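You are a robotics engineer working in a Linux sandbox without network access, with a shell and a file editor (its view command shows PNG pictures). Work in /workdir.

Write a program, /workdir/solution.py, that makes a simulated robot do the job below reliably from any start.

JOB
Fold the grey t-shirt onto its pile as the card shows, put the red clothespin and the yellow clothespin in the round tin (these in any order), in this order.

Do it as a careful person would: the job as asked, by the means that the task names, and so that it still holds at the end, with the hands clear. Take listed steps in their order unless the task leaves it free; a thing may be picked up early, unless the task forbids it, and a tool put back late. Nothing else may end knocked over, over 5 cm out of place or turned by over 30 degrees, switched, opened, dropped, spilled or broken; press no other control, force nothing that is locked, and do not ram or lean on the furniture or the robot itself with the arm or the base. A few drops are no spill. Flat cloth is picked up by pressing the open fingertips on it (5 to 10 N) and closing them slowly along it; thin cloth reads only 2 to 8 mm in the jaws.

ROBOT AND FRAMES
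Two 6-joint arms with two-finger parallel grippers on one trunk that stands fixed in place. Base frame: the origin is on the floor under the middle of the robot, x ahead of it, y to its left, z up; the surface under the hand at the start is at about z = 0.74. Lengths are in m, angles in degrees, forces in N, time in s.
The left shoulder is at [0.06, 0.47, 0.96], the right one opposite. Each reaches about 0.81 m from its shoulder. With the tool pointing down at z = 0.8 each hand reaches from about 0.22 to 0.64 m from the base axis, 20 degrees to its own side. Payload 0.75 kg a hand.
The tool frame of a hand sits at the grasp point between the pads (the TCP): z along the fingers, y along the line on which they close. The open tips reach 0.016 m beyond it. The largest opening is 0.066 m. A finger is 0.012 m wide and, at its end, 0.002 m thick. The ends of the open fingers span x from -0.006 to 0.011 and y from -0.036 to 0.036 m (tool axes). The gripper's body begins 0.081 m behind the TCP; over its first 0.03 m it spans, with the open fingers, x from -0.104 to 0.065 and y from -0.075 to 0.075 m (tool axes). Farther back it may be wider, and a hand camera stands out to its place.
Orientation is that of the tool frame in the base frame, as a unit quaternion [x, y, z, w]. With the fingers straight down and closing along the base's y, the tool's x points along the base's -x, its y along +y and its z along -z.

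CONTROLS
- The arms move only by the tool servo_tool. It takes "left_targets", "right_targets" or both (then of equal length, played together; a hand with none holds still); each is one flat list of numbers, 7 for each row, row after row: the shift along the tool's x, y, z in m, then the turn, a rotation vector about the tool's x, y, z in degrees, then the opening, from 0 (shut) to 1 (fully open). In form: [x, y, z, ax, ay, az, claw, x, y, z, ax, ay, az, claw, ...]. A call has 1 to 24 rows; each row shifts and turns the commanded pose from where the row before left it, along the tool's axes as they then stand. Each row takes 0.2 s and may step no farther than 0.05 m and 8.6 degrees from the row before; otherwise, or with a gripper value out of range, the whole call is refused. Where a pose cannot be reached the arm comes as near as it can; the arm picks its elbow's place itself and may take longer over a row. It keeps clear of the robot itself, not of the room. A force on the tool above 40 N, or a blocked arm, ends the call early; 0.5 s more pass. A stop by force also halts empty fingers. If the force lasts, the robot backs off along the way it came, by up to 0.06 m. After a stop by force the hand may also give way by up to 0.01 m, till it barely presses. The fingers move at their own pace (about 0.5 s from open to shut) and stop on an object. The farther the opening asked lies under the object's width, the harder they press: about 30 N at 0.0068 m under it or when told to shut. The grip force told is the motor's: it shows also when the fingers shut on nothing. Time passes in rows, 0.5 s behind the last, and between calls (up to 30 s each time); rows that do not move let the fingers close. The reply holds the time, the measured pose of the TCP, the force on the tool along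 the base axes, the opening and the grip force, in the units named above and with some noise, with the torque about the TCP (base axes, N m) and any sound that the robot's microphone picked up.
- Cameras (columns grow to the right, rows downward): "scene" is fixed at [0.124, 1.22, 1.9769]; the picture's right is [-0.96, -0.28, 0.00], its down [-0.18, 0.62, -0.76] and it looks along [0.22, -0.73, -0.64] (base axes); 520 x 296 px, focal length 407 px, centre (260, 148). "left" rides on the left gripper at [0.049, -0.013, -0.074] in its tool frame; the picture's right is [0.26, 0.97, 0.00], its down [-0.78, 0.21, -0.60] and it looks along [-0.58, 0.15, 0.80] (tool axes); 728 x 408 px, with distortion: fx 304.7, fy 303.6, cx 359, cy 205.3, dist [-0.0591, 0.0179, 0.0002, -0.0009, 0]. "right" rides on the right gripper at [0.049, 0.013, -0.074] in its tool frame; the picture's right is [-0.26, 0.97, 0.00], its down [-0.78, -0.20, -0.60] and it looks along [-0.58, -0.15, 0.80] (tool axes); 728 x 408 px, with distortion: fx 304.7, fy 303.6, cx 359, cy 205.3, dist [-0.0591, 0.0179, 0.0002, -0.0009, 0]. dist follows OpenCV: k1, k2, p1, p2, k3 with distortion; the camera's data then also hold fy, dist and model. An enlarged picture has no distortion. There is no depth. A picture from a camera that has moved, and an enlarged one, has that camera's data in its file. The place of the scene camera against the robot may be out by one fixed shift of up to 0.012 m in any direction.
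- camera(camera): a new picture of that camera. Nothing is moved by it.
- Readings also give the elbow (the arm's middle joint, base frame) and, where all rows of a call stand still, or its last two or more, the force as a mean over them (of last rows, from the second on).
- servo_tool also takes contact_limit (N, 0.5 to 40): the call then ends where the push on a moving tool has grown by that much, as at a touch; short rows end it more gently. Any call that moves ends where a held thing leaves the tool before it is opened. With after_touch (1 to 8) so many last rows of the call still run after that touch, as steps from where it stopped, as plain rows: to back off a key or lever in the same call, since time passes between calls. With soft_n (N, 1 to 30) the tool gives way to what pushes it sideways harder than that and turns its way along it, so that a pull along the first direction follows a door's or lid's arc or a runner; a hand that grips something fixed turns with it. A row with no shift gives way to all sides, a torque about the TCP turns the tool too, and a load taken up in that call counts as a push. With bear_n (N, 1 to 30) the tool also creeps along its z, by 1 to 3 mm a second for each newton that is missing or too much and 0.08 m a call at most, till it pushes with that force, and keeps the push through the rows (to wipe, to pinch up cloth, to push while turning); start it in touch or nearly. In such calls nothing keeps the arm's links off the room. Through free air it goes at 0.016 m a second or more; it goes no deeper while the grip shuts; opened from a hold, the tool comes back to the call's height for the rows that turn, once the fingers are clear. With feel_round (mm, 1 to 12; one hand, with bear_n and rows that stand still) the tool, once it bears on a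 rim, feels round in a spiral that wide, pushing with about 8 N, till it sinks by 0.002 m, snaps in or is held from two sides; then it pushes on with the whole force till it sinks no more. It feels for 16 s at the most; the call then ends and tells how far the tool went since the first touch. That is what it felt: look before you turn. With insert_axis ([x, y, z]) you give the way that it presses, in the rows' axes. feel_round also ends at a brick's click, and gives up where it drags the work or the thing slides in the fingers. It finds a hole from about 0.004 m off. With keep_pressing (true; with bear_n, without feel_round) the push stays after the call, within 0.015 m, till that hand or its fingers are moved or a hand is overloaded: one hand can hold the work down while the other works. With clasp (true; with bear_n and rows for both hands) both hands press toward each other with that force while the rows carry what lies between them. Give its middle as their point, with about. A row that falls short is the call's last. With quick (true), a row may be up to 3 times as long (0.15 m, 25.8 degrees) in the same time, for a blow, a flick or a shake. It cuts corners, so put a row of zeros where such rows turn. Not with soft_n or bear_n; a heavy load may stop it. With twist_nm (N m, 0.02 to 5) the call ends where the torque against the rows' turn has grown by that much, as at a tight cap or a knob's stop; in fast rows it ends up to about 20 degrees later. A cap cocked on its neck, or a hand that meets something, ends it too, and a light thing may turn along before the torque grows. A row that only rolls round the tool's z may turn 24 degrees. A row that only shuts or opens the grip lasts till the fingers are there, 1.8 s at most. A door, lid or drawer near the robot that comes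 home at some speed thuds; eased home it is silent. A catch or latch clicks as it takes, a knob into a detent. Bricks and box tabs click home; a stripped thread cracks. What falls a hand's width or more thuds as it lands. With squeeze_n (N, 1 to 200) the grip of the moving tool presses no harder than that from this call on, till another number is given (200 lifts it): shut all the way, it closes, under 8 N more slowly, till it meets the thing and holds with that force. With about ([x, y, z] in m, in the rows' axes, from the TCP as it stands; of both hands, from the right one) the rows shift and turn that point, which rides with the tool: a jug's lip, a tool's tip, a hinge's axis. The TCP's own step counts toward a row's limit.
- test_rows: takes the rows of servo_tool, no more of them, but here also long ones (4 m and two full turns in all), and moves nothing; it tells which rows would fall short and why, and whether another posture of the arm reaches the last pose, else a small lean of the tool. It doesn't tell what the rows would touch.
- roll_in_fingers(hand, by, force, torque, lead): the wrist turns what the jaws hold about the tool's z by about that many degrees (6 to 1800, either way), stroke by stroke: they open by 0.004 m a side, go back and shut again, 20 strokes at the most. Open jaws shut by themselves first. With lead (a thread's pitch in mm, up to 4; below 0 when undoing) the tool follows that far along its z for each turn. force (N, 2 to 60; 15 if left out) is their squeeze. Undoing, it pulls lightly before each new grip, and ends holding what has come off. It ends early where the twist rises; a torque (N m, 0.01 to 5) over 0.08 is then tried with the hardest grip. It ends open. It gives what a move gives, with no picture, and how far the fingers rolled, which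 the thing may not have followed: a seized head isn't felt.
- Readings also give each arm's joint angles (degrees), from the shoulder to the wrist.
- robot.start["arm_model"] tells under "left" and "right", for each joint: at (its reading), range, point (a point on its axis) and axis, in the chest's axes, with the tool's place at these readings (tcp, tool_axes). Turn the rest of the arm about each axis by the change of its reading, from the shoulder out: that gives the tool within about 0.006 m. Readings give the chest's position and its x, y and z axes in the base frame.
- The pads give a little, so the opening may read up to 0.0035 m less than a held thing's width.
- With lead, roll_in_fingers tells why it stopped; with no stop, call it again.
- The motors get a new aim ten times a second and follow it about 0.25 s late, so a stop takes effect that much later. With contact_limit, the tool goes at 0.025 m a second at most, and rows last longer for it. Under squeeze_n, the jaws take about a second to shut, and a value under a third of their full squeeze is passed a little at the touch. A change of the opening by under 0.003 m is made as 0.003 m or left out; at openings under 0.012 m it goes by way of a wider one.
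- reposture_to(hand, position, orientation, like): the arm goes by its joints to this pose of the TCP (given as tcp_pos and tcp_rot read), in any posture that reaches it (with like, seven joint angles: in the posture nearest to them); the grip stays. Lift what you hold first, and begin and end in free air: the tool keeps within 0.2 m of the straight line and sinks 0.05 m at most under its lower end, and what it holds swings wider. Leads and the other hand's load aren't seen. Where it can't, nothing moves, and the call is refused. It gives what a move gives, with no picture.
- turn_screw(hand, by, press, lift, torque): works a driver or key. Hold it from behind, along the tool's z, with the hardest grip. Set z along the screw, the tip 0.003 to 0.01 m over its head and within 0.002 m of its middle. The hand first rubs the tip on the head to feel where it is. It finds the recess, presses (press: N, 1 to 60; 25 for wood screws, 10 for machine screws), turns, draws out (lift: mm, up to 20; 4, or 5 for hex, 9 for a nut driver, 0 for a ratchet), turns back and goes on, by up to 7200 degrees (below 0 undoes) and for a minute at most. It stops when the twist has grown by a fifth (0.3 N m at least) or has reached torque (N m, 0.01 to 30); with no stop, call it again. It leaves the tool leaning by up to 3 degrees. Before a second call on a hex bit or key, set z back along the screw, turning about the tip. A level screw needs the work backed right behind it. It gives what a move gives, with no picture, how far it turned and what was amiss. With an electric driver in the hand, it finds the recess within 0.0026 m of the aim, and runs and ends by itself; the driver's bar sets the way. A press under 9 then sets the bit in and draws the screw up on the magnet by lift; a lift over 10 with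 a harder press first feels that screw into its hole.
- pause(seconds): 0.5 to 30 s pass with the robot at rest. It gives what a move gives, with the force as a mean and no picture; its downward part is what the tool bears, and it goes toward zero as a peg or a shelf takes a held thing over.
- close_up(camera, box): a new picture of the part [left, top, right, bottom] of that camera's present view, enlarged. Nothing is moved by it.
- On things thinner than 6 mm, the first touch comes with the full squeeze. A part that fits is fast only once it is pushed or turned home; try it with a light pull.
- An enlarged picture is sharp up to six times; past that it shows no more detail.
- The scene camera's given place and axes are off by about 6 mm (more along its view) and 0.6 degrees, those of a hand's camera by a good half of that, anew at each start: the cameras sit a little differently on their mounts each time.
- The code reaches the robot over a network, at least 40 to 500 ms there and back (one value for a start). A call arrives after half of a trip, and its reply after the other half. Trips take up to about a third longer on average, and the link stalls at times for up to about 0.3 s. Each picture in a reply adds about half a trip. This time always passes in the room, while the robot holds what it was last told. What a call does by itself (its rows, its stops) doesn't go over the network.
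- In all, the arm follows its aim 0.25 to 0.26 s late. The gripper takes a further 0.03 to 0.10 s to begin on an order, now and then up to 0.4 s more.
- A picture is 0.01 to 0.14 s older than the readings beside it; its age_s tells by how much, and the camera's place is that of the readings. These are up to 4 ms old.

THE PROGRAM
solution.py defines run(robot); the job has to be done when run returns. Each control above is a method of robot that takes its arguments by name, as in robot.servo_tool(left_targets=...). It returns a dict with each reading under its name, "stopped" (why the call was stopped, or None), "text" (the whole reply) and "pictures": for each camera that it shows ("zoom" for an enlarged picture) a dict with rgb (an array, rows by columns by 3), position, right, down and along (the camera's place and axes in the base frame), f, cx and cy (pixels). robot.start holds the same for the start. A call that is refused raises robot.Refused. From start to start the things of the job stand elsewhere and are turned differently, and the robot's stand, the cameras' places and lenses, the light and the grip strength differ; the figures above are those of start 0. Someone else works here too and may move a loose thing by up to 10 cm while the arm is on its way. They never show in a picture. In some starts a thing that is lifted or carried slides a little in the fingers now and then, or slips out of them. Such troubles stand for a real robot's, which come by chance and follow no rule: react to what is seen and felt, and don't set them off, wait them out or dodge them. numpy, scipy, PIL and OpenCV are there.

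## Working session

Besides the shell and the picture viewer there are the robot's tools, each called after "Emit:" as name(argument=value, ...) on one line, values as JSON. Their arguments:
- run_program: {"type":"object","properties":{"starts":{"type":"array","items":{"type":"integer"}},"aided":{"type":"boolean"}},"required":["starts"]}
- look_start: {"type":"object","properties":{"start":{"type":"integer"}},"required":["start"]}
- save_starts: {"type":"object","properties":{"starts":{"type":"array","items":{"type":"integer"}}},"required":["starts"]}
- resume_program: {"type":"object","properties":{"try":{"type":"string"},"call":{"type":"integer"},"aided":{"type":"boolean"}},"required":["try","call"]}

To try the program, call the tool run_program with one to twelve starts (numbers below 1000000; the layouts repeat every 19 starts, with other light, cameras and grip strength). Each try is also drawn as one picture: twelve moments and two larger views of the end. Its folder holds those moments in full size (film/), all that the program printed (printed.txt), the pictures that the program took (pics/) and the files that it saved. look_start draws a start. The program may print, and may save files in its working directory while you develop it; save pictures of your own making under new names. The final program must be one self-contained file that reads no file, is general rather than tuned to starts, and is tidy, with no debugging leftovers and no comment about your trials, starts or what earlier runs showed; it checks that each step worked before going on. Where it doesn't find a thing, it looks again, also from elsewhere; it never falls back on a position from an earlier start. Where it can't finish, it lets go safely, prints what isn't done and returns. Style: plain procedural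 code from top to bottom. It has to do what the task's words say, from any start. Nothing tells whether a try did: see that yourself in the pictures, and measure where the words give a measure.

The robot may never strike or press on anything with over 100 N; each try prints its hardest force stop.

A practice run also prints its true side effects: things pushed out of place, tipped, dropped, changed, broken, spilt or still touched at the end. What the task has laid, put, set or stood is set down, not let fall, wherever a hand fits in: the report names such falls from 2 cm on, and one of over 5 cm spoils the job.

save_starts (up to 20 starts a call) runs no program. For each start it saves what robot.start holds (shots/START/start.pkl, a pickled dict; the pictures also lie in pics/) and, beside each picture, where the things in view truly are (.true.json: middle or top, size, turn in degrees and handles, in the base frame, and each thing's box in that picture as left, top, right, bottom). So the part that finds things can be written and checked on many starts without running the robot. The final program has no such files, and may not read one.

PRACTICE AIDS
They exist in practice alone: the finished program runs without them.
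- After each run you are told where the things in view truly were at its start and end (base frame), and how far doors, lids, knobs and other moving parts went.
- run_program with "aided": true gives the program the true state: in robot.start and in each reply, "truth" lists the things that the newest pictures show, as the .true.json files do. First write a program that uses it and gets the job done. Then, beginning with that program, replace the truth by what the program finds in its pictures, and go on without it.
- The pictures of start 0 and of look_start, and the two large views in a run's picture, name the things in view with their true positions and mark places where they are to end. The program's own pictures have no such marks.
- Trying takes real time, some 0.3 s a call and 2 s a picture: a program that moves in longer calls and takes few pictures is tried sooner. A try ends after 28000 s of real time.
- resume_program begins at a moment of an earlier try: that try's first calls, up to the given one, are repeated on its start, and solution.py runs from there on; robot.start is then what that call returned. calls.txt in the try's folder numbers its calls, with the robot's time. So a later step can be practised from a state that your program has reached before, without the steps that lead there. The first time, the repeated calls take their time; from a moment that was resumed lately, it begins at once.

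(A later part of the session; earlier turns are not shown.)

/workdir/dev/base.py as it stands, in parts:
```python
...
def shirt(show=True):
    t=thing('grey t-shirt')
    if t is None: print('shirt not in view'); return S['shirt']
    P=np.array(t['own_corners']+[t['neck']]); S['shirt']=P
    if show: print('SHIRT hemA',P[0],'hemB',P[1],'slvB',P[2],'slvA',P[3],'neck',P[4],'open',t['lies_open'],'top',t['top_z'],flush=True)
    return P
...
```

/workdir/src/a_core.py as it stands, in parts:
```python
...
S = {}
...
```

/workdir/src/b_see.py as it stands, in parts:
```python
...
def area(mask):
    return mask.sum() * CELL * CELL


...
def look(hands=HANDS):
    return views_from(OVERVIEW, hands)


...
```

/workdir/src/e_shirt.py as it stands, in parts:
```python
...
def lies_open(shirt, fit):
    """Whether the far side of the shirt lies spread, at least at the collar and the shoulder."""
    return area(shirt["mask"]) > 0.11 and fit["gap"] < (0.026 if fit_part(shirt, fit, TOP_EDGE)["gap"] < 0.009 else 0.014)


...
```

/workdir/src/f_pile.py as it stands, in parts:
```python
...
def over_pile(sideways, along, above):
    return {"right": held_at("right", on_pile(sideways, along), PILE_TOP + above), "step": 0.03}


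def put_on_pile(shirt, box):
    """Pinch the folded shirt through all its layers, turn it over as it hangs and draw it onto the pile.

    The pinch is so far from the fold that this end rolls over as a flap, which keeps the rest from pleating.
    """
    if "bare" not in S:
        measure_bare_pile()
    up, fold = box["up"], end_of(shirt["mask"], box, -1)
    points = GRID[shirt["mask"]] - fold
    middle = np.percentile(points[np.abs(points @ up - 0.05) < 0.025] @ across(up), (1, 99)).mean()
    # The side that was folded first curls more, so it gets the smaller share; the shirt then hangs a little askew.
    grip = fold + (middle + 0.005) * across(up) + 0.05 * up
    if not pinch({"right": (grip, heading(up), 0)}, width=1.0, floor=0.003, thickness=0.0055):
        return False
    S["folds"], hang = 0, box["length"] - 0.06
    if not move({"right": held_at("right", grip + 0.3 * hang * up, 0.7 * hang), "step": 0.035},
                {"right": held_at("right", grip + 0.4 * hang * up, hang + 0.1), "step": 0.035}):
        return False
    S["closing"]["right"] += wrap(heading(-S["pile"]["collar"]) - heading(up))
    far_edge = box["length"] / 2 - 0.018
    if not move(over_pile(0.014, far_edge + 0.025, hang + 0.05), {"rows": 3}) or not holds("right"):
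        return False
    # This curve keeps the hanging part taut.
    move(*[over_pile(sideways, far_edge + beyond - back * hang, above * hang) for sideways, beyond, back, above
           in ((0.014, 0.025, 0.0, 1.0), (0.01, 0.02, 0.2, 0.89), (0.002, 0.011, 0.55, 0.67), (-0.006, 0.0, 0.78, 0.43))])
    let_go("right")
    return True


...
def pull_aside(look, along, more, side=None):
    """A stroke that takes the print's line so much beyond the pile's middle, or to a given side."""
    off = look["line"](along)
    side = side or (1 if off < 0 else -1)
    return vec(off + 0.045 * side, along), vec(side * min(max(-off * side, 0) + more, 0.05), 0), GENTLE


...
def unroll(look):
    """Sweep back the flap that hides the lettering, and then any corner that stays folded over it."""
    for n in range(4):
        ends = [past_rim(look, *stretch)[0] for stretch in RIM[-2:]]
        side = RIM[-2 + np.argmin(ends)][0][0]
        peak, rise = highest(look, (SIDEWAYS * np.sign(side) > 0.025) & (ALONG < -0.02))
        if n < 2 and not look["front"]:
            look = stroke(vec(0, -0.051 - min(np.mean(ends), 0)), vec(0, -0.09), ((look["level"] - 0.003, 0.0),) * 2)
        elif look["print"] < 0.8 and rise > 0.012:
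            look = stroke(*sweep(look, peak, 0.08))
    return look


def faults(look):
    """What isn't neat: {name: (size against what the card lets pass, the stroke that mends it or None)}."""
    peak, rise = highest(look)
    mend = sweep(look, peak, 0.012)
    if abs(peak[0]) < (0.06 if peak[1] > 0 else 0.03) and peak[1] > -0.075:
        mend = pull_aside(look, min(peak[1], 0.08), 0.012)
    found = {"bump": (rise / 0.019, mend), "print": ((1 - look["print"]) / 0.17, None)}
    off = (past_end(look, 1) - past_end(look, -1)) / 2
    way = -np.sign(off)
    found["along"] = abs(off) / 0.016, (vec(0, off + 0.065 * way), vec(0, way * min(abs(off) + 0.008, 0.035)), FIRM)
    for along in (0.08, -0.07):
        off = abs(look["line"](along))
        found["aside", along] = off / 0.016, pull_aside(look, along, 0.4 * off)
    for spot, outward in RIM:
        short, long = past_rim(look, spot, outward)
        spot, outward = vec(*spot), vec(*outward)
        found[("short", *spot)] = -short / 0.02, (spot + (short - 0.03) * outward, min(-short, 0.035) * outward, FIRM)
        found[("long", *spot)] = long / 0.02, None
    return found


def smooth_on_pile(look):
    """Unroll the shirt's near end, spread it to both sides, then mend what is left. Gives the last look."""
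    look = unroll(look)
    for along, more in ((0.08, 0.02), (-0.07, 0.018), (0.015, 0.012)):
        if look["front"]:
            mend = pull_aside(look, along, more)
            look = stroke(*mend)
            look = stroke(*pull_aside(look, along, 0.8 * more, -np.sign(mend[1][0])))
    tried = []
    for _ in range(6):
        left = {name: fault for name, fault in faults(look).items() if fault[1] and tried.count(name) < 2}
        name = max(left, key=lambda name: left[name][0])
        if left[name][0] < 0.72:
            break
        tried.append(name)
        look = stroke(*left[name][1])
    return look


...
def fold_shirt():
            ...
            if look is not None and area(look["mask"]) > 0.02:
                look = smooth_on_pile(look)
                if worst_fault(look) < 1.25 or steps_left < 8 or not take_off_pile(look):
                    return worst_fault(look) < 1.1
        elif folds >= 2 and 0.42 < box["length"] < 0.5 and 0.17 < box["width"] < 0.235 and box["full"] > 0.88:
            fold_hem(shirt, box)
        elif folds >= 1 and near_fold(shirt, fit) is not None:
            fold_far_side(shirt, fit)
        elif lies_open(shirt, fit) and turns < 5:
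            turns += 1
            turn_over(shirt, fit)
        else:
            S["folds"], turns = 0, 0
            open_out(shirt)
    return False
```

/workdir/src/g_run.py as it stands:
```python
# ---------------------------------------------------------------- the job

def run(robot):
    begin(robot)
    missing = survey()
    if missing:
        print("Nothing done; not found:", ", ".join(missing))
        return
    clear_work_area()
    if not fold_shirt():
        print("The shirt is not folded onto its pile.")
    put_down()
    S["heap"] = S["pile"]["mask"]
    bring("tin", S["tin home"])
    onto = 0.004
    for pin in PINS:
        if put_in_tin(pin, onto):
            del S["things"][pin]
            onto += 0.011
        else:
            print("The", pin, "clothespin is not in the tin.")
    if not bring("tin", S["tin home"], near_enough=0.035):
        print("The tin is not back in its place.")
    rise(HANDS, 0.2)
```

View /workdir/v/b.png

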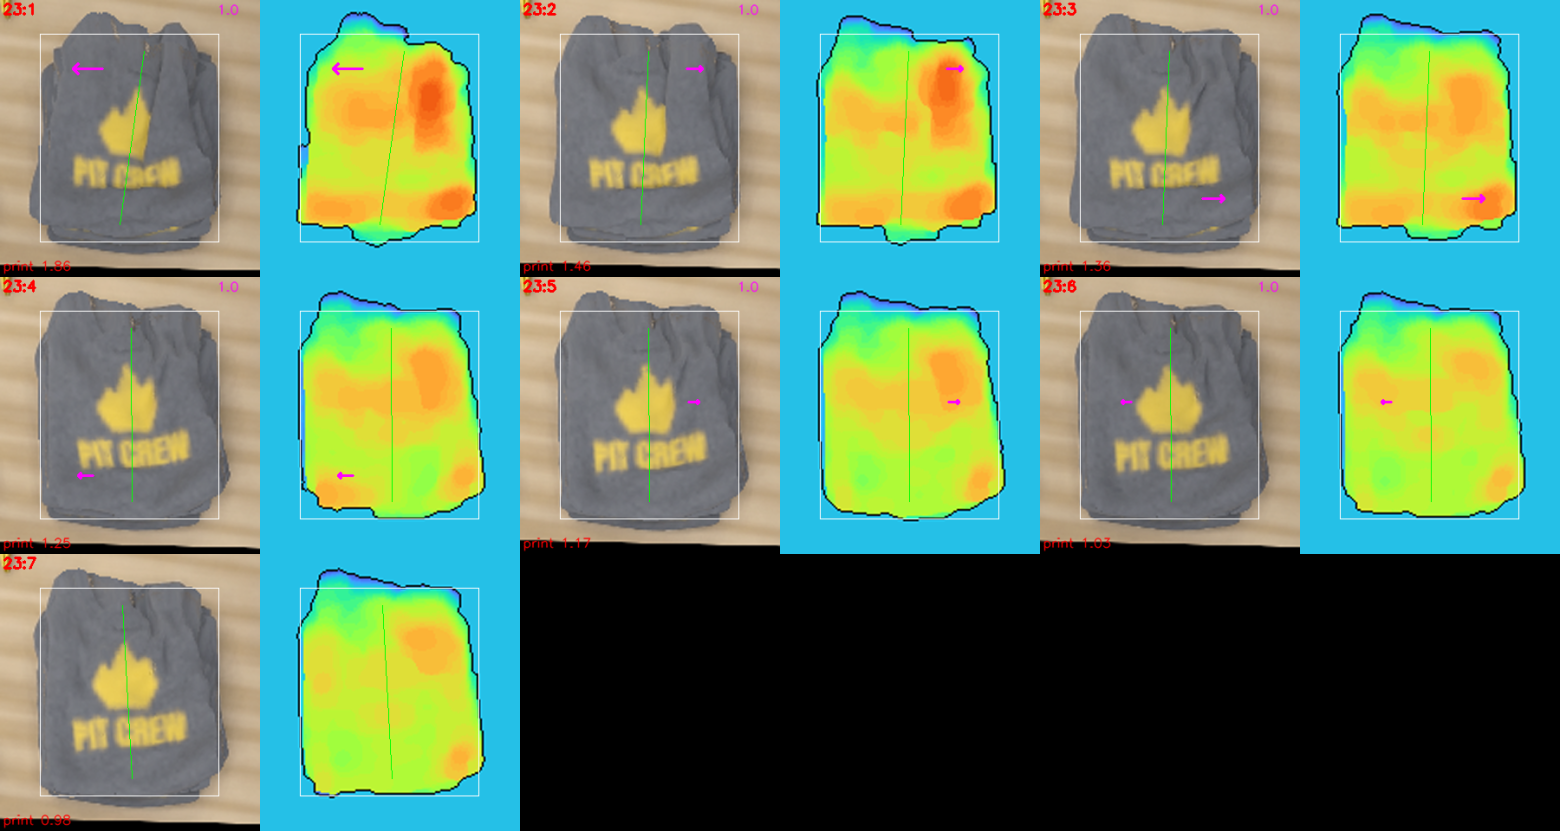

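View /workdir/v/c.png

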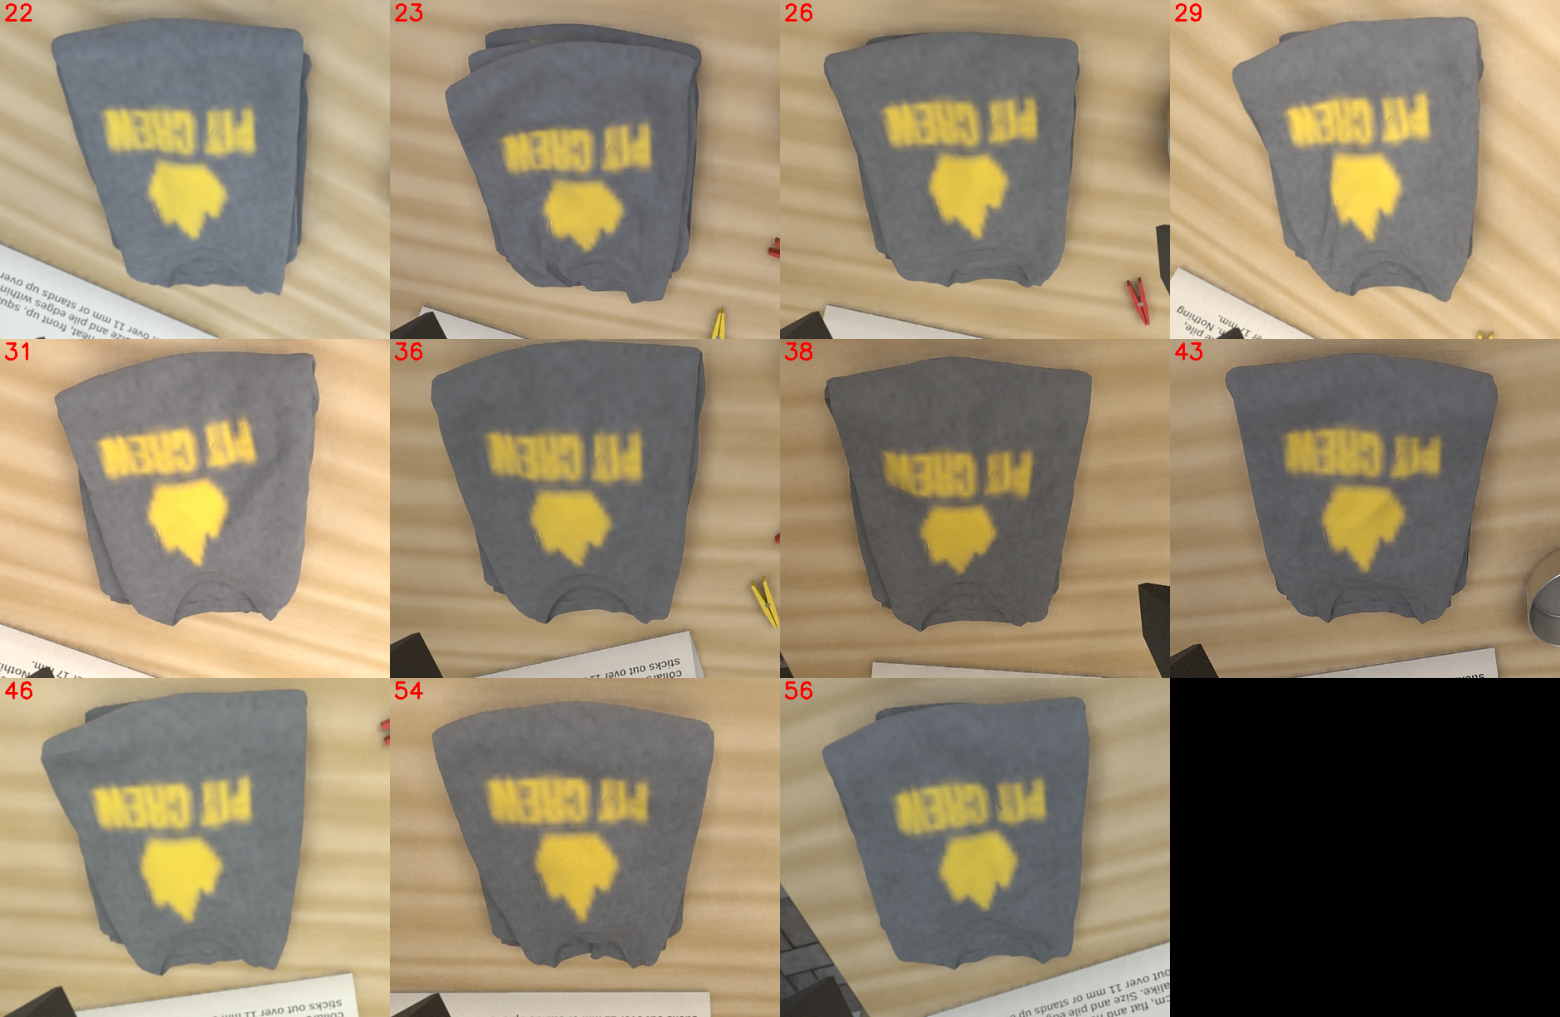

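View /workdir/v/a.png

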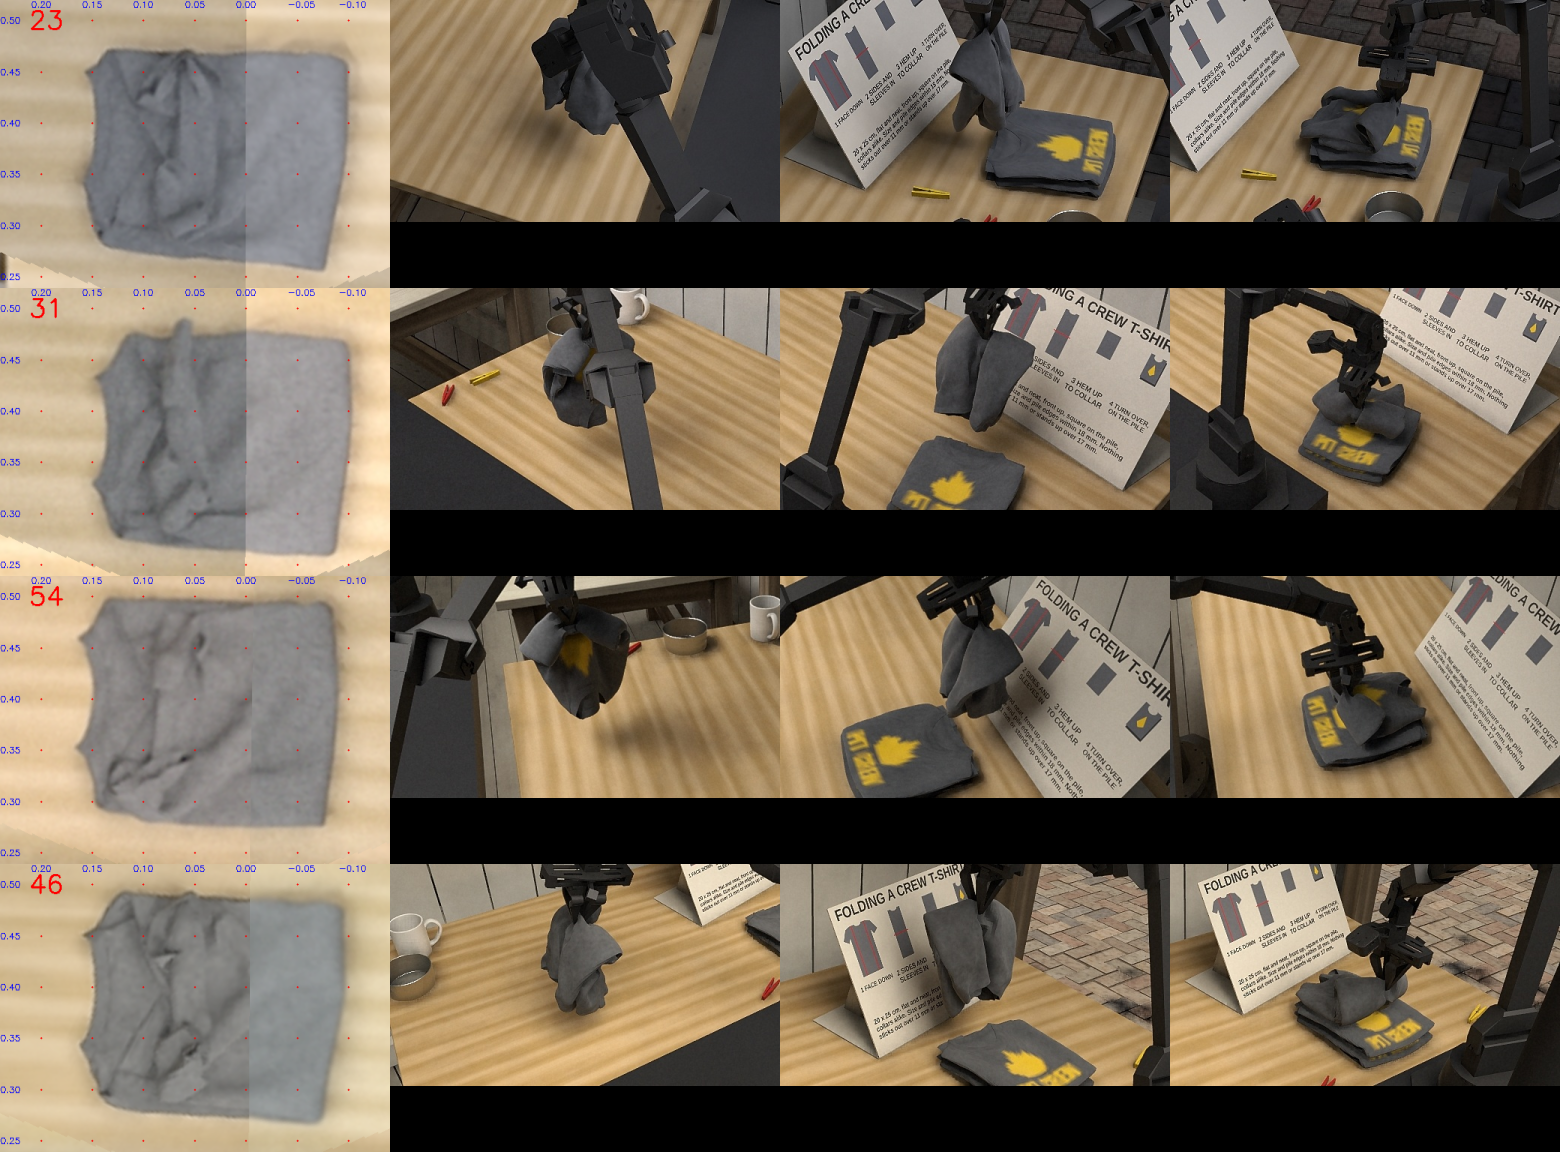

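```bash
cd /workdir; python - <<'E'
def rep(a,b):
    global s
    assert s.count(a)==1,a
    s=s.replace(a,b)
p='src/f_pile.py'; s=open(p).read()
rep('far_edge = box["length"] / 2 - 0.018','far_edge = box["length"] / 2 - 0.009')
rep('over_pile(0.014, far_edge + 0.025, hang + 0.05)','over_pile(0.005, far_edge + 0.025, hang + 0.05)')
rep('((0.014, 0.025, 0.0, 1.0), (0.01, 0.02, 0.2, 0.89), (0.002, 0.011, 0.55, 0.67), (-0.006, 0.0, 0.78, 0.43))','((0.005, 0.025, 0.0, 1.0), (0.004, 0.02, 0.2, 0.89), (0.0, 0.011, 0.55, 0.67), (-0.003, 0.0, 0.78, 0.43))')
rep('''    """Sweep back the flap that hides the lettering, and then any corner that stays folded over it."""''','''    """Sweep back the flap at the near end, and then any corner that stays folded over the lettering."""''')
rep('''        if n < 2 and not look["front"]:''','''        if (n < 2 and not look["front"]) or (n == 0 and np.mean(ends) < -0.012):''')
rep('''"print": ((1 - look["print"]) / 0.17, None)}''','''"print": ((1 - look["print"]) / 0.17, pull_aside(look, 0.07, 0.016))}''')
rep("    for _ in range(6):\n        left","    for _ in range(7):\n        left")
rep('and turns < 5:','and turns < 2 + S["face up"]:')
open(p,'w').write(s)
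p='src/e_shirt.py'; s=open(p).read()
rep('area(shirt["mask"]) > 0.11 and','area(shirt["mask"]) > 0.1 and')
open(p,'w').write(s)
p='src/g_run.py'; s=open(p).read()
rep("The shirt is not folded onto its pile.","The shirt is not folded neatly onto its pile.")
open(p,'w').write(s)
E
cat src/a_core.py
```

```text
import itertools
import re

import cv2
import numpy as np
from scipy.spatial import cKDTree
from scipy.spatial.transform import Rotation

HANDS = ("left", "right")
SIDE = {"left": 1, "right": -1}
SHOULDER = {"left": np.array([0.06, 0.47, 0.96]), "right": np.array([0.06, -0.47, 0.96])}
TABLE = 0.74
UP = np.array([0.0, 0.0, 1.0])

# What is known during one run: the robot, its last reply, the aims of the hands, the map.
S = {}


# ---------------------------------------------------------------- small geometry

def vec(*values):
    return np.array(values, float)


def at(xy, z):
    return vec(xy[0], xy[1], z)


def length(v):
    return float(np.linalg.norm(v))


def unit(v):
    return np.asarray(v, float) / max(length(v), 1e-9)


def heading(v):
    return float(np.degrees(np.arctan2(v[1], v[0])))


def toward(degrees):
    return vec(np.cos(np.radians(degrees)), np.sin(np.radians(degrees)))


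def across(v):
    return vec(-v[1], v[0])


def wrap(degrees, period=360):
    return (degrees + period / 2) % period - period / 2


def spin(axis, degrees):
    """Rotation about the x, y or z axis (0, 1, 2)."""
    c, s = np.cos(np.radians(degrees)), np.sin(np.radians(degrees))
    j, k = (axis + 1) % 3, (axis + 2) % 3
    R = np.eye(3)
    R[j, j], R[j, k], R[k, j], R[k, k] = c, -s, s, c
    return R


def tipped(R, degrees, azimuth):
    """R with a downward tool leaned so that its fingers point more toward the azimuth."""
    return spin(2, azimuth) @ spin(1, -degrees) @ spin(2, -azimuth) @ R


def tool(closing, lean=0.0, azimuth=0.0):
    """Tool pointing down, closing along the given heading, then leaned toward the azimuth."""
    return tipped(spin(2, closing - 90) @ np.diag([-1.0, 1.0, -1.0]), lean, azimuth)


def turn_between(R1, R2):
    return Rotation.from_matrix(R1.T @ R2).as_rotvec(degrees=True)


# ---------------------------------------------------------------- the arms

UPPER_ARM, FOREARM, HAND = vec(0.06, 0.0, 0.3), 0.3, 0.2
FLANGE = np.array([[0.0, 0.0, 1.0], [0.0, 1.0, 0.0], [-1.0, 0.0, 0.0]])
MIRROR = vec(-1, 1, 1, -1, 1, -1)
LOWEST_JOINTS = vec(-150, -85, 25, -110, 8, -170)
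HIGHEST_JOINTS = vec(150, 68.5, 165, 110, 123, 170)


def chain(hand, q):
    """Elbow, wrist, TCP and tool axes for waist, shoulder, elbow, roll, pitch and roll angles."""
    R = spin(2, q[0])
    elbow = SHOULDER[hand] + R @ spin(1, q[1]) @ UPPER_ARM
    R = R @ spin(1, q[1] + q[2] - 90)
    wrist = elbow + FOREARM * R[:, 0]
    R = R @ spin(0, q[3]) @ spin(1, q[4])
    return elbow, wrist, wrist + HAND * R[:, 0], R @ spin(0, q[5]) @ FLANGE


def pose_of(hand, q):
    return chain(hand, q)[2:]


def joints_for(hand, p, R):
    """Joint angles of the elbow-up posture for a pose, or None beyond the arm's length."""
    w = p - HAND * R[:, 2] - SHOULDER[hand]
    d, a, b = length(w), length(UPPER_ARM), FOREARM
    if not 0.02 < d < a + b - 1e-4:
        return None
    crank = np.arctan2(UPPER_ARM[0], UPPER_ARM[2])
    shoulder = np.arctan2(length(w[:2]), w[2]) - np.arccos((a * a + d * d - b * b) / (2 * a * d)) - crank
    elbow = np.pi - np.arccos((a * a + b * b - d * d) / (2 * a * b)) + crank
    M = (spin(2, heading(w)) @ spin(1, np.degrees(shoulder + elbow) - 90)).T @ R @ FLANGE.T
    return np.degrees([np.arctan2(w[1], w[0]), shoulder, elbow, np.arctan2(M[1, 0], -M[2, 0]),
                       np.arccos(np.clip(M[0, 0], -1, 1)), np.arctan2(M[0, 1], M[0, 2])])


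def read_joints(hand, reply):
    q = np.delete(reply[hand + "_joint angles"], 2)
    return q * MIRROR if hand == "left" else q


def reaches(hand, p, R):
    q = joints_for(hand, p, R)
    if q is None:
        return False
    q = q - S["errors"][hand][:6]
    return bool(np.all(q >= LOWEST_JOINTS) and np.all(q <= HIGHEST_JOINTS))


def clears_stand(p, R):
    """Whether the gripper's body stays off the robot's own stand."""
    x, _, z = p - 0.11 * R[:, 2]
    return p[0] > 0.21 and x > 0.255 - 0.65 * (z - 0.87)


def other(hand):
    return HANDS[hand == "left"]


def bearing(hand, p):
    return heading(np.asarray(p[:2]) - SHOULDER[hand][:2])


def within_reach(hand, p, R):
    """The pose itself, or else with the least outward lean, or else drawn in toward the shoulder."""
    inward = unit(SHOULDER[hand] + 0.1 * UP - p)
    for short in np.arange(0, 0.3, 0.004):
        for lean in range(0, 100, 1 if short == 0 else 3):
            pose = p + short * inward, tipped(R, lean, bearing(hand, p))
            if pose[0][2] + (0.07 if pose[1][2, 2] > -0.62 else 1) < TABLE + 0.14:
                break
            if reaches(hand, *pose):
                return pose
    return None


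def where(hand):
    """The true pose of the TCP: the readings, corrected by the calibration."""
    reply = S["reply"]
    read = np.array(reply[hand + "_tcp_pos"]), Rotation.from_quat(reply[hand + "_tcp_rot"]).as_matrix()
    q = read_joints(hand, reply)
    (p0, R0), (p1, R1) = pose_of(hand, q), pose_of(hand, q + S["errors"][hand][:6])
    return read[0] + p1 - p0, R1 @ R0.T @ read[1]


def fingertips(p, R):
    return p + R @ vec(0.0025, 0, 0.016)


def tcp_for(tips, R):
    return tips - R @ vec(0.0025, 0, 0.016)


def call(name, **arguments):
    reply = getattr(S["robot"], name)(**arguments)
    if "left_tcp_pos" in reply:
        S["reply"] = reply
    return reply


def take_stock(hand):
    """Go on from where the hand is measured to be."""
    reply = S["reply"]
    S["sent"][hand] = np.array(reply[hand + "_tcp_pos"]), Rotation.from_quat(reply[hand + "_tcp_rot"]).as_matrix()
    S["aim"][hand] = (*where(hand), S["aim"][hand][2])


def turning(hand, start, end, count):
    """The tool's axes between two poses: a small turn is made directly, a large one as the joints go."""
    q0, q1 = joints_for(hand, *start[:2]), joints_for(hand, *end[:2])
    turn, shares = turn_between(start[1], end[1]), np.linspace(0, 1, count + 1)
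    if q0 is None or q1 is None or (length(turn) < 45 and np.abs(q1 - q0).max() < 150):
        return start[1] @ Rotation.from_rotvec(np.outer(shares, turn), degrees=True).as_matrix()
    return [pose_of(hand, q0 + f * (q1 - q0))[1] for f in shares]


def plan_leg(hand, start, end, count):
    """Poses along a straight line."""
    poses = []
    for f, R in zip(np.arange(1, count + 1) / count, turning(hand, start, end, count)[1:]):
        pose = within_reach(hand, start[0] + f * (end[0] - start[0]), R) or (poses[-1] if poses else start)[:2]
        poses.append((*pose, start[2] + f * (end[2] - start[2])))
    return poses


def as_sent(hand, pose):
    q = joints_for(hand, *pose[:2])
    return pose[:2] if q is None else pose_of(hand, q - S["errors"][hand][:6])


def move(*way, tries=3):
    """Move through waypoints {hand: (position, axes, opening)}; None keeps a value.

    A waypoint may also give "rows" (at least so many) or "step" (m per row at most).
    Returns False if the robot ended the move early. High over the table, where the joints' friction
    can pass for a push and the arm may be stretched, the move is taken up again after such a stop.
    """
    hands = [h for h in HANDS if any(h in w for w in way)]
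    if not hands:
        return True
    aim, sent = dict(S["aim"]), dict(S["sent"])
    rows = []
    for n, w in enumerate(way):
        ends, count = {}, w.get("rows", 1)
        for h in hands:
            p, R, grip = [old if new is None else new for old, new in zip(aim[h], w.get(h, (None,) * 3))]
            ends[h] = (*(within_reach(h, p, R) or aim[h][:2]), grip)
            axes = turning(h, aim[h], ends[h], 6)
            count = max(count, length(ends[h][0] - aim[h][0]) / w.get("step", 0.046),
                        6 * max(length(turn_between(a, b)) for a, b in zip(axes, axes[1:])) / 8.2)
        for poses in zip(*[plan_leg(h, aim[h], ends[h], int(np.ceil(count - 1e-6))) for h in hands]):
            goal = {h: as_sent(h, pose) for h, pose in zip(hands, poses)}
            shift = {h: goal[h][0] - sent[h][0] for h in hands}
            turn = {h: turn_between(sent[h][1], goal[h][1]) for h in hands}
            parts = int(max(max(length(shift[h]) / 0.0495, length(turn[h]) / 8.55) for h in hands)) + 1
            for _ in range(parts):
                row = {"waypoint": n}
                for h, pose in zip(hands, poses):
                    p, R = sent[h]
                    sent[h] = p + shift[h] / parts, R @ Rotation.from_rotvec(turn[h] / parts, degrees=True).as_matrix()
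                    row[h] = [*(R.T @ shift[h] / parts), *(turn[h] / parts), np.clip(pose[2], 0, 1)], sent[h], pose
                rows.append(row)
        aim.update(ends)
    for batch in np.array_split(rows, -(-len(rows) // 24)):
        targets = {h + "_targets": [float(v) for row in batch for v in row[h][0]] for h in hands}
        reply = call("servo_tool", **targets)
        for h in hands:
            _, S["sent"][h], S["aim"][h] = batch[-1][h]
        if reply["stopped"] or "out of reach" in reply["text"]:
            for h in hands:
                take_stock(h)
            halt = re.search(r"row (\d+).*(force|stretched|at its end)", reply["stopped"] or reply["text"])
            if halt and tries > 1 and all(S["aim"][h][0][2] > TABLE + 0.2 for h in hands):
                return move(*way[batch[min(int(halt[1]), len(batch)) - 1]["waypoint"]:], tries=tries - 1)
            return False
    return True


def lag(hand):
    """How far the hand has come to rest short of its aim."""
    return S["aim"][hand][0] - where(hand)[0]


def posture(hand, q, grip=1.0):
    """Waypoint for joint angles that are given for the left arm."""
    return (*pose_of(hand, vec(*q) * (1 if hand == "left" else MIRROR)), grip)


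# ---------------------------------------------------------------- cameras

# The open fingers in a picture of the left hand's camera; the right one sees them mirrored.
FINGERS = ([(0, 85), (290, 80), (292, 140), (157, 408), (0, 408)],
           [(425, 175), (450, 130), (660, 226), (728, 236), (728, 408), (460, 408)])
# Likely size of each error: six joint offsets (degrees), the camera's turn (degrees) and shift (m).
ERROR_SIZE = vec(1.5, 1.0, 1.0, 3, 3, 3, 0.3, 0.3, 0.3, 0.0025, 0.0025, 0.0025)


def photograph(hand):
    picture = call("camera", camera=hand)["pictures"][hand]
    clear = np.zeros(picture["rgb"].shape[:2], np.uint8)
    clear[3:-3, 3:-3] = 1
    cv2.fillPoly(clear, [np.array(finger) for finger in FINGERS], 0)
    return {"hand": hand, "picture": picture, "joints": read_joints(hand, S["reply"]),
            "clear": clear if hand == "left" else clear[:, ::-1].copy(), "other": where(other(hand))}


def camera_pose(view, errors):
    """True place and axes (as columns: right, down, along) of the camera that took a view."""
    picture, hand, q = view["picture"], view["hand"], view["joints"]
    (p0, R0), (p1, R1) = pose_of(hand, q), pose_of(hand, q + errors[:6])
    axes = R1 @ R0.T @ np.array([picture["right"], picture["down"], picture["along"]]).T
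    axes = axes @ spin(0, errors[6]) @ spin(1, errors[7]) @ spin(2, errors[8])
    return p1 + R1 @ R0.T @ (np.array(picture["position"]) - p0) + axes @ errors[9:12], axes


def pixels_of(view, points):
    """Where points of the base frame show in a view, and the camera's place."""
    picture = view["picture"]
    place, axes = camera_pose(view, S["errors"][view["hand"]])
    d = (points - place) @ axes
    x, y = np.moveaxis(d[..., :2] / np.maximum(d[..., 2:], 1e-3), -1, 0)
    r2 = np.minimum(x * x + y * y, 3.0)
    k1, k2, p1, p2, k3 = picture["dist"]
    gain = 1 + r2 * (k1 + r2 * (k2 + r2 * k3))
    u = picture["cx"] + picture["f"] * (x * gain + 2 * p1 * x * y + p2 * (r2 + 2 * x * x))
    v = picture["cy"] + picture["fy"] * (y * gain + 2 * p2 * x * y + p1 * (r2 + 2 * y * y))
    return np.where((r2 < 3.0)[..., None], np.stack([u, v], -1) - 0.5, -1e4).astype(np.float32), place


def features(view):
    """Rays (in the camera's axes) and descriptors of the distinctive spots of a view."""
    picture = view["picture"]
    grey = cv2.cvtColor(picture["rgb"], cv2.COLOR_RGB2GRAY)
    spots, marks = cv2.SIFT_create(1200, contrastThreshold=0.015).detectAndCompute(grey, view["clear"])
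    if len(spots) < 3:
        return np.zeros((3, 3)), np.zeros((3, 128), np.float32)
    K = np.array([[picture["f"], 0, picture["cx"]], [0, picture["fy"], picture["cy"]], [0, 0, 1]])
    flat = cv2.undistortPoints(np.array([[s.pt] for s in spots]) + 0.25, K, vec(*picture["dist"]))[:, 0]
    rays = np.c_[flat, np.ones(len(flat))]
    return rays / np.linalg.norm(rays, axis=1)[:, None], np.sqrt(marks / marks.sum(1, keepdims=True))


def calibrate(views):
    """Find the joint and camera errors for which the rays to the same spots meet. Returns how many do."""
    found = [features(view) for view in views]
    pairs = []
    for i, j in itertools.combinations(range(len(views)), 2):
        alike = found[i][1] @ found[j][1].T
        best = alike.argmax(1)
        second, first = np.sqrt(np.maximum(2 - 2 * np.sort(alike, 1)[:, -2:], 0)).T
        for n in np.flatnonzero((first < 0.75 * second) & (alike.argmax(0)[best] == np.arange(len(best)))):
            pairs.append([i, j, *found[i][0][n], *found[j][0][best[n]]])
    if len(pairs) < 50:
        return 0
    pairs = np.array(pairs)
    i, j = pairs[:, :2].astype(int).T

    def misses(x):
        errors = dict(zip(HANDS, x.reshape(2, -1) * ERROR_SIZE))
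        places, axes = map(np.array, zip(*[camera_pose(view, errors[view["hand"]]) for view in views]))
        a, b = np.einsum("nij,nj->ni", axes[i], pairs[:, 2:5]), np.einsum("nij,nj->ni", axes[j], pairs[:, 5:8])
        base = places[j] - places[i]
        spread = (np.cross(a, base) ** 2).sum(1) + (np.cross(b, base) ** 2).sum(1)
        return views[0]["picture"]["f"] * (np.cross(a, b) * base).sum(1) / np.sqrt(spread + 1e-12)

    x = np.zeros(2 * len(ERROR_SIZE))
    for scale in (25, 20, 15, 12, 8, 6, 4, 3, 2, 1.5, 1, 1, 0.8, 0.8, 0.8):
        miss = misses(x)
        slope = np.array([misses(x + 1e-4 * e) - miss for e in np.eye(len(x))]).T / 1e-4
        weight = 1 / (scale * (1 + (miss / scale) ** 2)) ** 2
        x -= np.linalg.solve(slope.T @ (slope * weight[:, None]) + np.eye(len(x)), slope.T @ (weight * miss) + x)
    S["errors"] = dict(zip(HANDS, x.reshape(2, -1) * ERROR_SIZE))
    for hand in HANDS:
        q = joints_for(hand, *S["sent"][hand])
        S["aim"][hand] = (*pose_of(hand, q + S["errors"][hand][:6]), S["aim"][hand][2])
    return int(np.sum(np.abs(misses(x)) < 1.5))


def begin(robot):
    S.clear()
    S.update(robot=robot, reply=robot.start, sent={}, closing={}, axes={}, aim={h: (None, None, 1.0) for h in HANDS},
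             errors={h: np.zeros(len(ERROR_SIZE)) for h in HANDS})
    for hand in HANDS:
        take_stock(hand)
```

```bash
cd /workdir; cat src/b_see.py; cat dev/build.sh
```

```text
# ---------------------------------------------------------------- looking at the table

# Postures of the left arm (the right one mirrors them) for the first look round.
SURVEY = [(-42, 27, 73, 0, 82, 0), (-40, 15, 85, 10, 70, 40), (-40, -1, 66, 24, 112, 39),
          (-36, -24, 74, -24, 112, -29), (-30, 0, 100, -35, 75, -60), (-15, 6, 43, -55, 107, -100),
          (20, -22, 60, -25, 110, -90), (0, -17, 31, 0, 98, -160), (-32, 1, 33, -9, 90, -160),
          (-28, -4, 42, -48, 112, -101)]
OVERVIEW = SURVEY[-1]
ASIDE = (10, *OVERVIEW[1:])
TIN_RADIUS, TIN_RIM = 0.055, TABLE + 0.05
PINS = ("red", "yellow")
SIZE = {"tin": TIN_RADIUS, "red": 0.037, "yellow": 0.037}
GRIPPER = np.array([*itertools.product((-0.11, 0.08), (-0.08, 0.08), (-0.07, -0.2)), (0, 0, 0.016)])
# Charts are top views: rows run along x, columns along y.
CELL = 0.002
CORNER = vec(0.1, -0.9)
GRID = np.stack(np.meshgrid(np.arange(0.1, 0.9, CELL), np.arange(-0.9, 0.64, CELL), indexing="ij"), -1)


def cell_of(xy):
    """Column and row of points, as OpenCV wants them."""
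    return np.round((np.asarray(xy)[..., :2] - CORNER) / CELL).astype(np.int32)[..., ::-1]


def disc(radius):
    size = 2 * int(round(radius / CELL)) + 1
    return cv2.getStructuringElement(cv2.MORPH_ELLIPSE, (size, size))


def grown(mask, margin):
    """The mask widened by a margin, or narrowed by a negative one."""
    change = cv2.dilate if margin > 0 else cv2.erode
    return change(mask.astype(np.uint8), disc(abs(margin))) > 0


def blobs(mask):
    """The connected parts of a mask, largest first."""
    count, labels, stats, _ = cv2.connectedComponentsWithStats(mask.astype(np.uint8))
    return [labels == n for n in sorted(range(1, count), key=lambda n: -stats[n, 4])[:12]]


def area(mask):
    return mask.sum() * CELL * CELL


def filled(mask):
    outlines, _ = cv2.findContours(mask.astype(np.uint8), cv2.RETR_EXTERNAL, cv2.CHAIN_APPROX_NONE)
    return cv2.drawContours(np.zeros(mask.shape, np.uint8), outlines, -1, 1, -1) > 0


def outline(mask):
    outlines, _ = cv2.findContours(mask.astype(np.uint8), cv2.RETR_EXTERNAL, cv2.CHAIN_APPROX_NONE)
    return CORNER + CELL * max(outlines, key=len)[:, 0, ::-1]


def patch(corners):
    return cv2.fillPoly(np.zeros(GRID.shape[:2], np.uint8), [cell_of(corners)], 1) > 0


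def spot_of(xy, radius):
    return np.linalg.norm(GRID - xy, axis=2) < radius


def clearance(mask):
    """For each spot, how far it is from the mask."""
    return CELL * cv2.distanceTransform((~mask).astype(np.uint8), cv2.DIST_L2, 5)


def value_at(image, xy):
    column, row = np.moveaxis(cell_of(xy), -1, 0)
    return image[row.clip(0, image.shape[0] - 1), column.clip(0, image.shape[1] - 1)]


def hidden_by_hand(view, place, z):
    """The part of the level z that the other hand hides from a camera above it."""
    p, R = view["other"]
    corners = p + GRIPPER @ R.T
    if corners[:, 2].max() > place[2] - 0.1:
        return np.zeros(GRID.shape[:2], bool)
    shadow = place + (corners - place) * (place[2] - z) / (place[2] - corners[:, 2:])
    return patch(cv2.convexHull(shadow[:, :2].astype(np.float32))[:, 0])


def tones(rgb, wood):
    """Colours as they compare with the wood's."""
    red, green, blue = np.moveaxis(np.log(rgb / wood), -1, 0)
    return {"light": green, "warm": red - blue, "red": (red - green > 0.45) & (red > -1.4),
            "yellow": (green - blue > 0.42) & (red - green < 0.17) & (green > -1.0)}


def chart(view, z):
    """A view laid onto the level z: its colours against the wood's, what it covers, how steeply."""
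    points = np.dstack([GRID, np.full(GRID.shape[:2], z)])
    pixels, place = pixels_of(view, points)
    rgb = cv2.GaussianBlur(view["picture"]["rgb"].astype(np.float32), (0, 0), 0.6) + 3
    rgb = cv2.remap(rgb, pixels, None, cv2.INTER_LINEAR, borderValue=(3, 3, 3))
    seen = (cv2.remap(view["clear"], pixels, None, cv2.INTER_NEAREST) > 0) & ~hidden_by_hand(view, place, z)
    slant = np.linalg.norm(GRID - place[:2], axis=2) / (place[2] - z)
    if "wood" not in view:
        warm = seen & (rgb[..., 0] > 1.3 * rgb[..., 2]) & (rgb[..., 0] > 90) & S.get("table", GRID[..., 0] > 0.25)
        view["wood"] = np.median(rgb[warm], axis=0) if warm.sum() > 500 else vec(180, 150, 106)
    return {"seen": seen & (slant < 2.2), "slant": slant, "rgb": rgb, **tones(rgb, view["wood"])}


def merged(charts):
    """Each spot as the steepest view of it shows it."""
    best = np.argmin([np.where(c["seen"], c["slant"], 9) for c in charts], axis=0)
    rows, columns = np.indices(best.shape)
    return {key: np.array([c[key] for c in charts])[best, rows, columns] for key in charts[0]}


def is_wood(c, darkest=-1.0):
    return c["seen"] & (c["warm"] > -0.27) & (c["light"] > darkest) & ~c["yellow"] & ~c["red"]


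def views_from(q, hands=HANDS):
    move({h: posture(h, q) for h in hands}, {"rows": 2})
    return [photograph(h) for h in hands]


def look(hands=HANDS):
    return views_from(OVERVIEW, hands)


def watching(hand, xy, distance):
    """Waypoint from which the hand's camera sees a place on the table as steeply as it can."""
    azimuth = bearing(hand, xy)
    for lean in range(-10, 70, 4):
        R = tool(azimuth + 90, lean, azimuth)
        p = at(xy, TABLE) - R @ (distance * vec(-0.34, 0, 0.94) + vec(0.049, 0, -0.074))
        if reaches(hand, p, R):
            break
    return p, R, 1.0


def look_at(hand, xy, distance):
    move({hand: watching(hand, xy, distance)}, {"rows": 2})
    return [photograph(hand)]


def wood_share(views, z, darkest=-1.0):
    """For each spot of the level z, the share of the views in which it shows wood (-1 if unseen)."""
    charts = [chart(view, z) for view in views]
    seen = np.sum([c["seen"] for c in charts], axis=0)
    return np.where(seen > 0, np.sum([is_wood(c, darkest) for c in charts], axis=0) / np.maximum(seen, 1), -1)


def find_pin(views, colour):
    """Middle and heading of a clothespin that lies on the table, from the steepest view of it."""
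    found, free = [], grown(S["table"], 0.02) & ~grown(S["pile"]["mask"], 0.016)
    for view in views:
        c = chart(view, TABLE + 0.007)
        for blob in blobs(grown(grown(c[colour] & c["seen"] & free, 0.004), -0.004)):
            points = GRID[blob]
            if len(points) < 50:
                break
            along = np.linalg.svd(points - points.mean(0), full_matrices=False)[2]
            low, high = (points @ along.T).min(0), (points @ along.T).max(0)
            ring = grown(blob, 0.016) & ~grown(blob, 0.008)
            if 0.055 < high[0] - low[0] < 0.09 and high[1] - low[1] < 0.035 and c["seen"][ring].all() \
                    and is_wood(c)[ring].mean() > 0.5:
                found.append((c["slant"][blob].mean(), (low + high) / 2 @ along, heading(along[0])))
    return min(found, key=lambda f: f[0])[1:] if found else None


def find_tin(views):
    """Middle of the tin: at the height of its rim it is a disc of metal with wood all round."""
    share = wood_share(views, TIN_RIM, darkest=-0.55)
    metal, wood = (share >= 0) & (share < 0.4), np.where(share < 0, 0.5, share > 0.4)
    steps = np.arange(-36, 37) * CELL
    radius = np.hypot(*np.meshgrid(steps, steps))

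    def mean_over(image, inner, outer):
        ring = ((radius >= inner) & (radius <= outer)).astype(np.float32)
        return cv2.filter2D(image.astype(np.float32), -1, ring / ring.sum())

    score = (mean_over(metal, 0, 0.04) + mean_over(metal, 0.04, TIN_RADIUS - 0.002)
             + mean_over(wood, TIN_RADIUS + 0.002, 0.07)) * (S["table"] & ~S["tall"] & ~S["pile"]["mask"])
    return GRID[score > score.max() - 0.01].mean(0) if score.max() > 2.62 else None


def find_thing(views, name):
    """Middle and heading of the tin or a clothespin, or None."""
    if name in PINS:
        return find_pin(views, name)
    middle = find_tin(views)
    return None if middle is None else (middle, 0.0)


def find_pile(views):
    """Footprint of the pile and the way its collars point; the print lies at the end away from them."""
    share = wood_share(views, TABLE + 0.03)
    c = merged([chart(view, TABLE + 0.035) for view in views])
    solid = (((share >= 0) & (share < 0.35) & (c["light"] < -0.2)) | grown(c["yellow"], 0.004)) & S["table"]
    solid = filled(grown(grown(solid, 0.004), -0.004))
    best = None
    for core in blobs(grown(solid, -0.04)):
        blob = grown(core, 0.056) & solid
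        _, size, angle = cv2.minAreaRect(GRID[blob].astype(np.float32))
        mark = blob & c["yellow"]
        square = area(blob) / (size[0] * size[1])
        if 0.03 < area(blob) < 0.08 and area(mark) > 0.002 and (best is None or square > best[0]):
            middle = GRID[blob].mean(0)
            rough = heading(middle - GRID[mark].mean(0))
            best = square, {"mask": blob, "middle": middle, "collar": toward(rough + wrap(angle - rough, 90))}
    return best[1] if best and best[0] > 0.8 else None


def map_table(views):
    """Note the table's edges and what stands on it for good. Returns False if the pile isn't found."""
    share = wood_share(views, TABLE)
    top = blobs(grown(share > 0.85, -0.012))[0]
    x, y = GRID[..., 0], GRID[..., 1]
    S["near"] = np.percentile(np.where(top, x, 9).min(0)[top.any(0)], 30) - 0.012
    S["left"] = np.percentile(np.where(top, y, -9).max(1)[top.any(1)], 60) + 0.012
    S["right"] = np.percentile(np.where(top, y, 9).min(1)[top.any(1)], 25) - 0.012
    S["table"] = (x > S["near"]) & (y < S["left"]) & (y > S["right"])
    S["pile"] = find_pile(views)
    if S["pile"] is None:
        return False
    c = merged([chart(view, TABLE) for view in views])
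    solid = S["table"] & (share >= 0) & (share < 0.3) & ~c["yellow"] & ~c["red"]
    white = grown(grown(solid & (c["light"] > -0.15), 0.008), -0.02)
    S["tall"] = np.any([grown(blob, 0.02) for blob in blobs(white) if GRID[blob][:, 0].max() > 0.7] + [x > 9], axis=0)
    # The shirt is laid out with the middle of its near edge here and its collar to the left.
    S["spot"] = vec(max(0.285, S["near"] + 0.027), min(0.06, S["left"] - 0.275))
    return True


def find_shirt(views, z=TABLE + 0.004):
    """Mask of the shirt that is being worked on, and of its print; None if it isn't seen."""
    c = merged([chart(view, z) for view in views])
    free = S["table"] & ~S["tall"] & ~grown(S["pile"]["mask"], 0.012)
    for name, (middle, _) in S["things"].items():
        free &= ~spot_of(middle, SIZE[name] + 0.012)
    cloth = c["seen"] & free & (((c["warm"] < -0.27) & (c["light"] < 0.1)) | c["yellow"])
    parts = blobs(grown(grown(filled(grown(grown(cloth, 0.004), -0.004)), -0.006), 0.006))
    if not parts or area(parts[0]) < 0.008:
        return None
    return {"mask": parts[0], "print": grown(parts[0], -0.006) & c["yellow"], "chart": c}


def see_shirt(*hands, thick=False):
    """Look at the shirt with these hands' cameras."""
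    for _ in range(3):
        if move({h: posture(h, OVERVIEW) for h in hands}, {"rows": 1}):
            break
        rise(hands, 0.25)
    return find_shirt([photograph(h) for h in hands], TABLE + (0.016 if thick else 0.004))


# The outline of a flat t-shirt: so far to the right of its middle line, so far up from its hem.
SLEEVE_TIP, HEM_CORNER = (0.272, 0.36), (0.173, 0.0)
TOP_EDGE = [(0.0, 0.457), (0.035, 0.462), (0.057, 0.475), (0.16, 0.431), SLEEVE_TIP, (0.212, 0.27)]
HALF = np.array([*TOP_EDGE, (0.174, 0.282), HEM_CORNER])
PATTERN = np.vstack([HALF, HALF[:0:-1] * (-1, 1)])


def on_pattern(fit, points):
    """Where points of the pattern lie on the table."""
    return fit["hem"] + np.asarray(points) @ np.array([-across(fit["up"]), fit["up"]])


def fit_pattern(shirt, collars, beyond):
    """Match the pattern to the part of the shirt beyond an x, with its collar toward one of the headings.

    Gives the middle of the hem, the way up to the collar, and the mean gap between the outlines.
    """
    valid = shirt["chart"]["seen"] & (GRID[..., 0] > beyond) & (GRID[..., 1] < S["left"] - 0.01)
    weight = (valid * (2 * shirt["mask"] - 1)).astype(np.float32)[::2, 200::2]
    fits = []
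    for collar in collars:
        up = toward(collar)
        corners = on_pattern({"hem": -0.23 * up, "up": up}, PATTERN)[:, ::-1] / (2 * CELL) + 75
        stencil = cv2.fillPoly(np.zeros((151, 151), np.uint8), [np.round(8 * corners).astype(np.int32)], 1, shift=3)
        score = cv2.filter2D(weight, -1, stencil.astype(np.float32), borderType=cv2.BORDER_CONSTANT)
        _, best, _, (column, row) = cv2.minMaxLoc(score)
        fits.append((best, collar, GRID[::2, 200::2][row, column] - 0.23 * up))
    best, collar, hem = max(fits, key=lambda fit: fit[0])
    edge = CELL * max(value_at(valid, outline(shirt["mask"])).sum(), 1)
    return {"hem": hem, "up": toward(collar), "gap": (np.sum(weight > 0) - best) * (2 * CELL) ** 2 / edge}


def fit_part(shirt, fit, corners):
    """Refine a match for the part of the pattern's outline that runs through these corners."""
    points = np.vstack([np.linspace(a, b, int(length(vec(*b) - a) / 0.005)) for a, b in zip(corners, corners[1:])])
    edge, fit = cKDTree(outline(shirt["mask"])), dict(fit)
    for _ in range(80):
        placed = on_pattern(fit, points)
        placed = placed[placed[:, 1] <= max(S["left"] - 0.012, np.percentile(placed[:, 1], 20))]
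        misses, nearest = edge.query(placed)
        weight = 1 / (0.004 + misses)
        a, b = (np.average(p, 0, weight) for p in (placed, edge.data[nearest]))
        H = (weight[:, None] * (placed - a)).T @ (edge.data[nearest] - b)
        R = spin(2, heading((H[0, 0] + H[1, 1], H[0, 1] - H[1, 0])))[:2, :2]
        fit.update(hem=b + R @ (fit["hem"] - a), up=R @ fit["up"], gap=np.percentile(misses, 90))
    return fit


def survey():
    """Look all round, calibrate arms and cameras, and find everything. Returns what is missing."""
    views = []
    for postures in (SURVEY, SURVEY[-2::-1]):
        views += [view for q in postures for view in views_from(q)]
        calibrate(views[-2 * len(SURVEY):])
        missing = ["pile"]
        if map_table(views):
            found = {name: find_thing(views[4:], name) for name in SIZE}
            S["things"] = {name: place for name, place in found.items() if place is not None}
            heap = find_shirt(views[-4:])
            S["heap"] = heap and heap["mask"]
            missing = [name for name in SIZE if found[name] is None] + ["shirt"] * (heap is None)
        if not missing:
            break
    return missing
#!/bin/bash
# build.sh parts... -> solution.py
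cd /workdir; : > solution.py; for f in "$@"; do cat $f >> solution.py; printf '\n\n' >> solution.py; done; python3 -m py_compile solution.py
```

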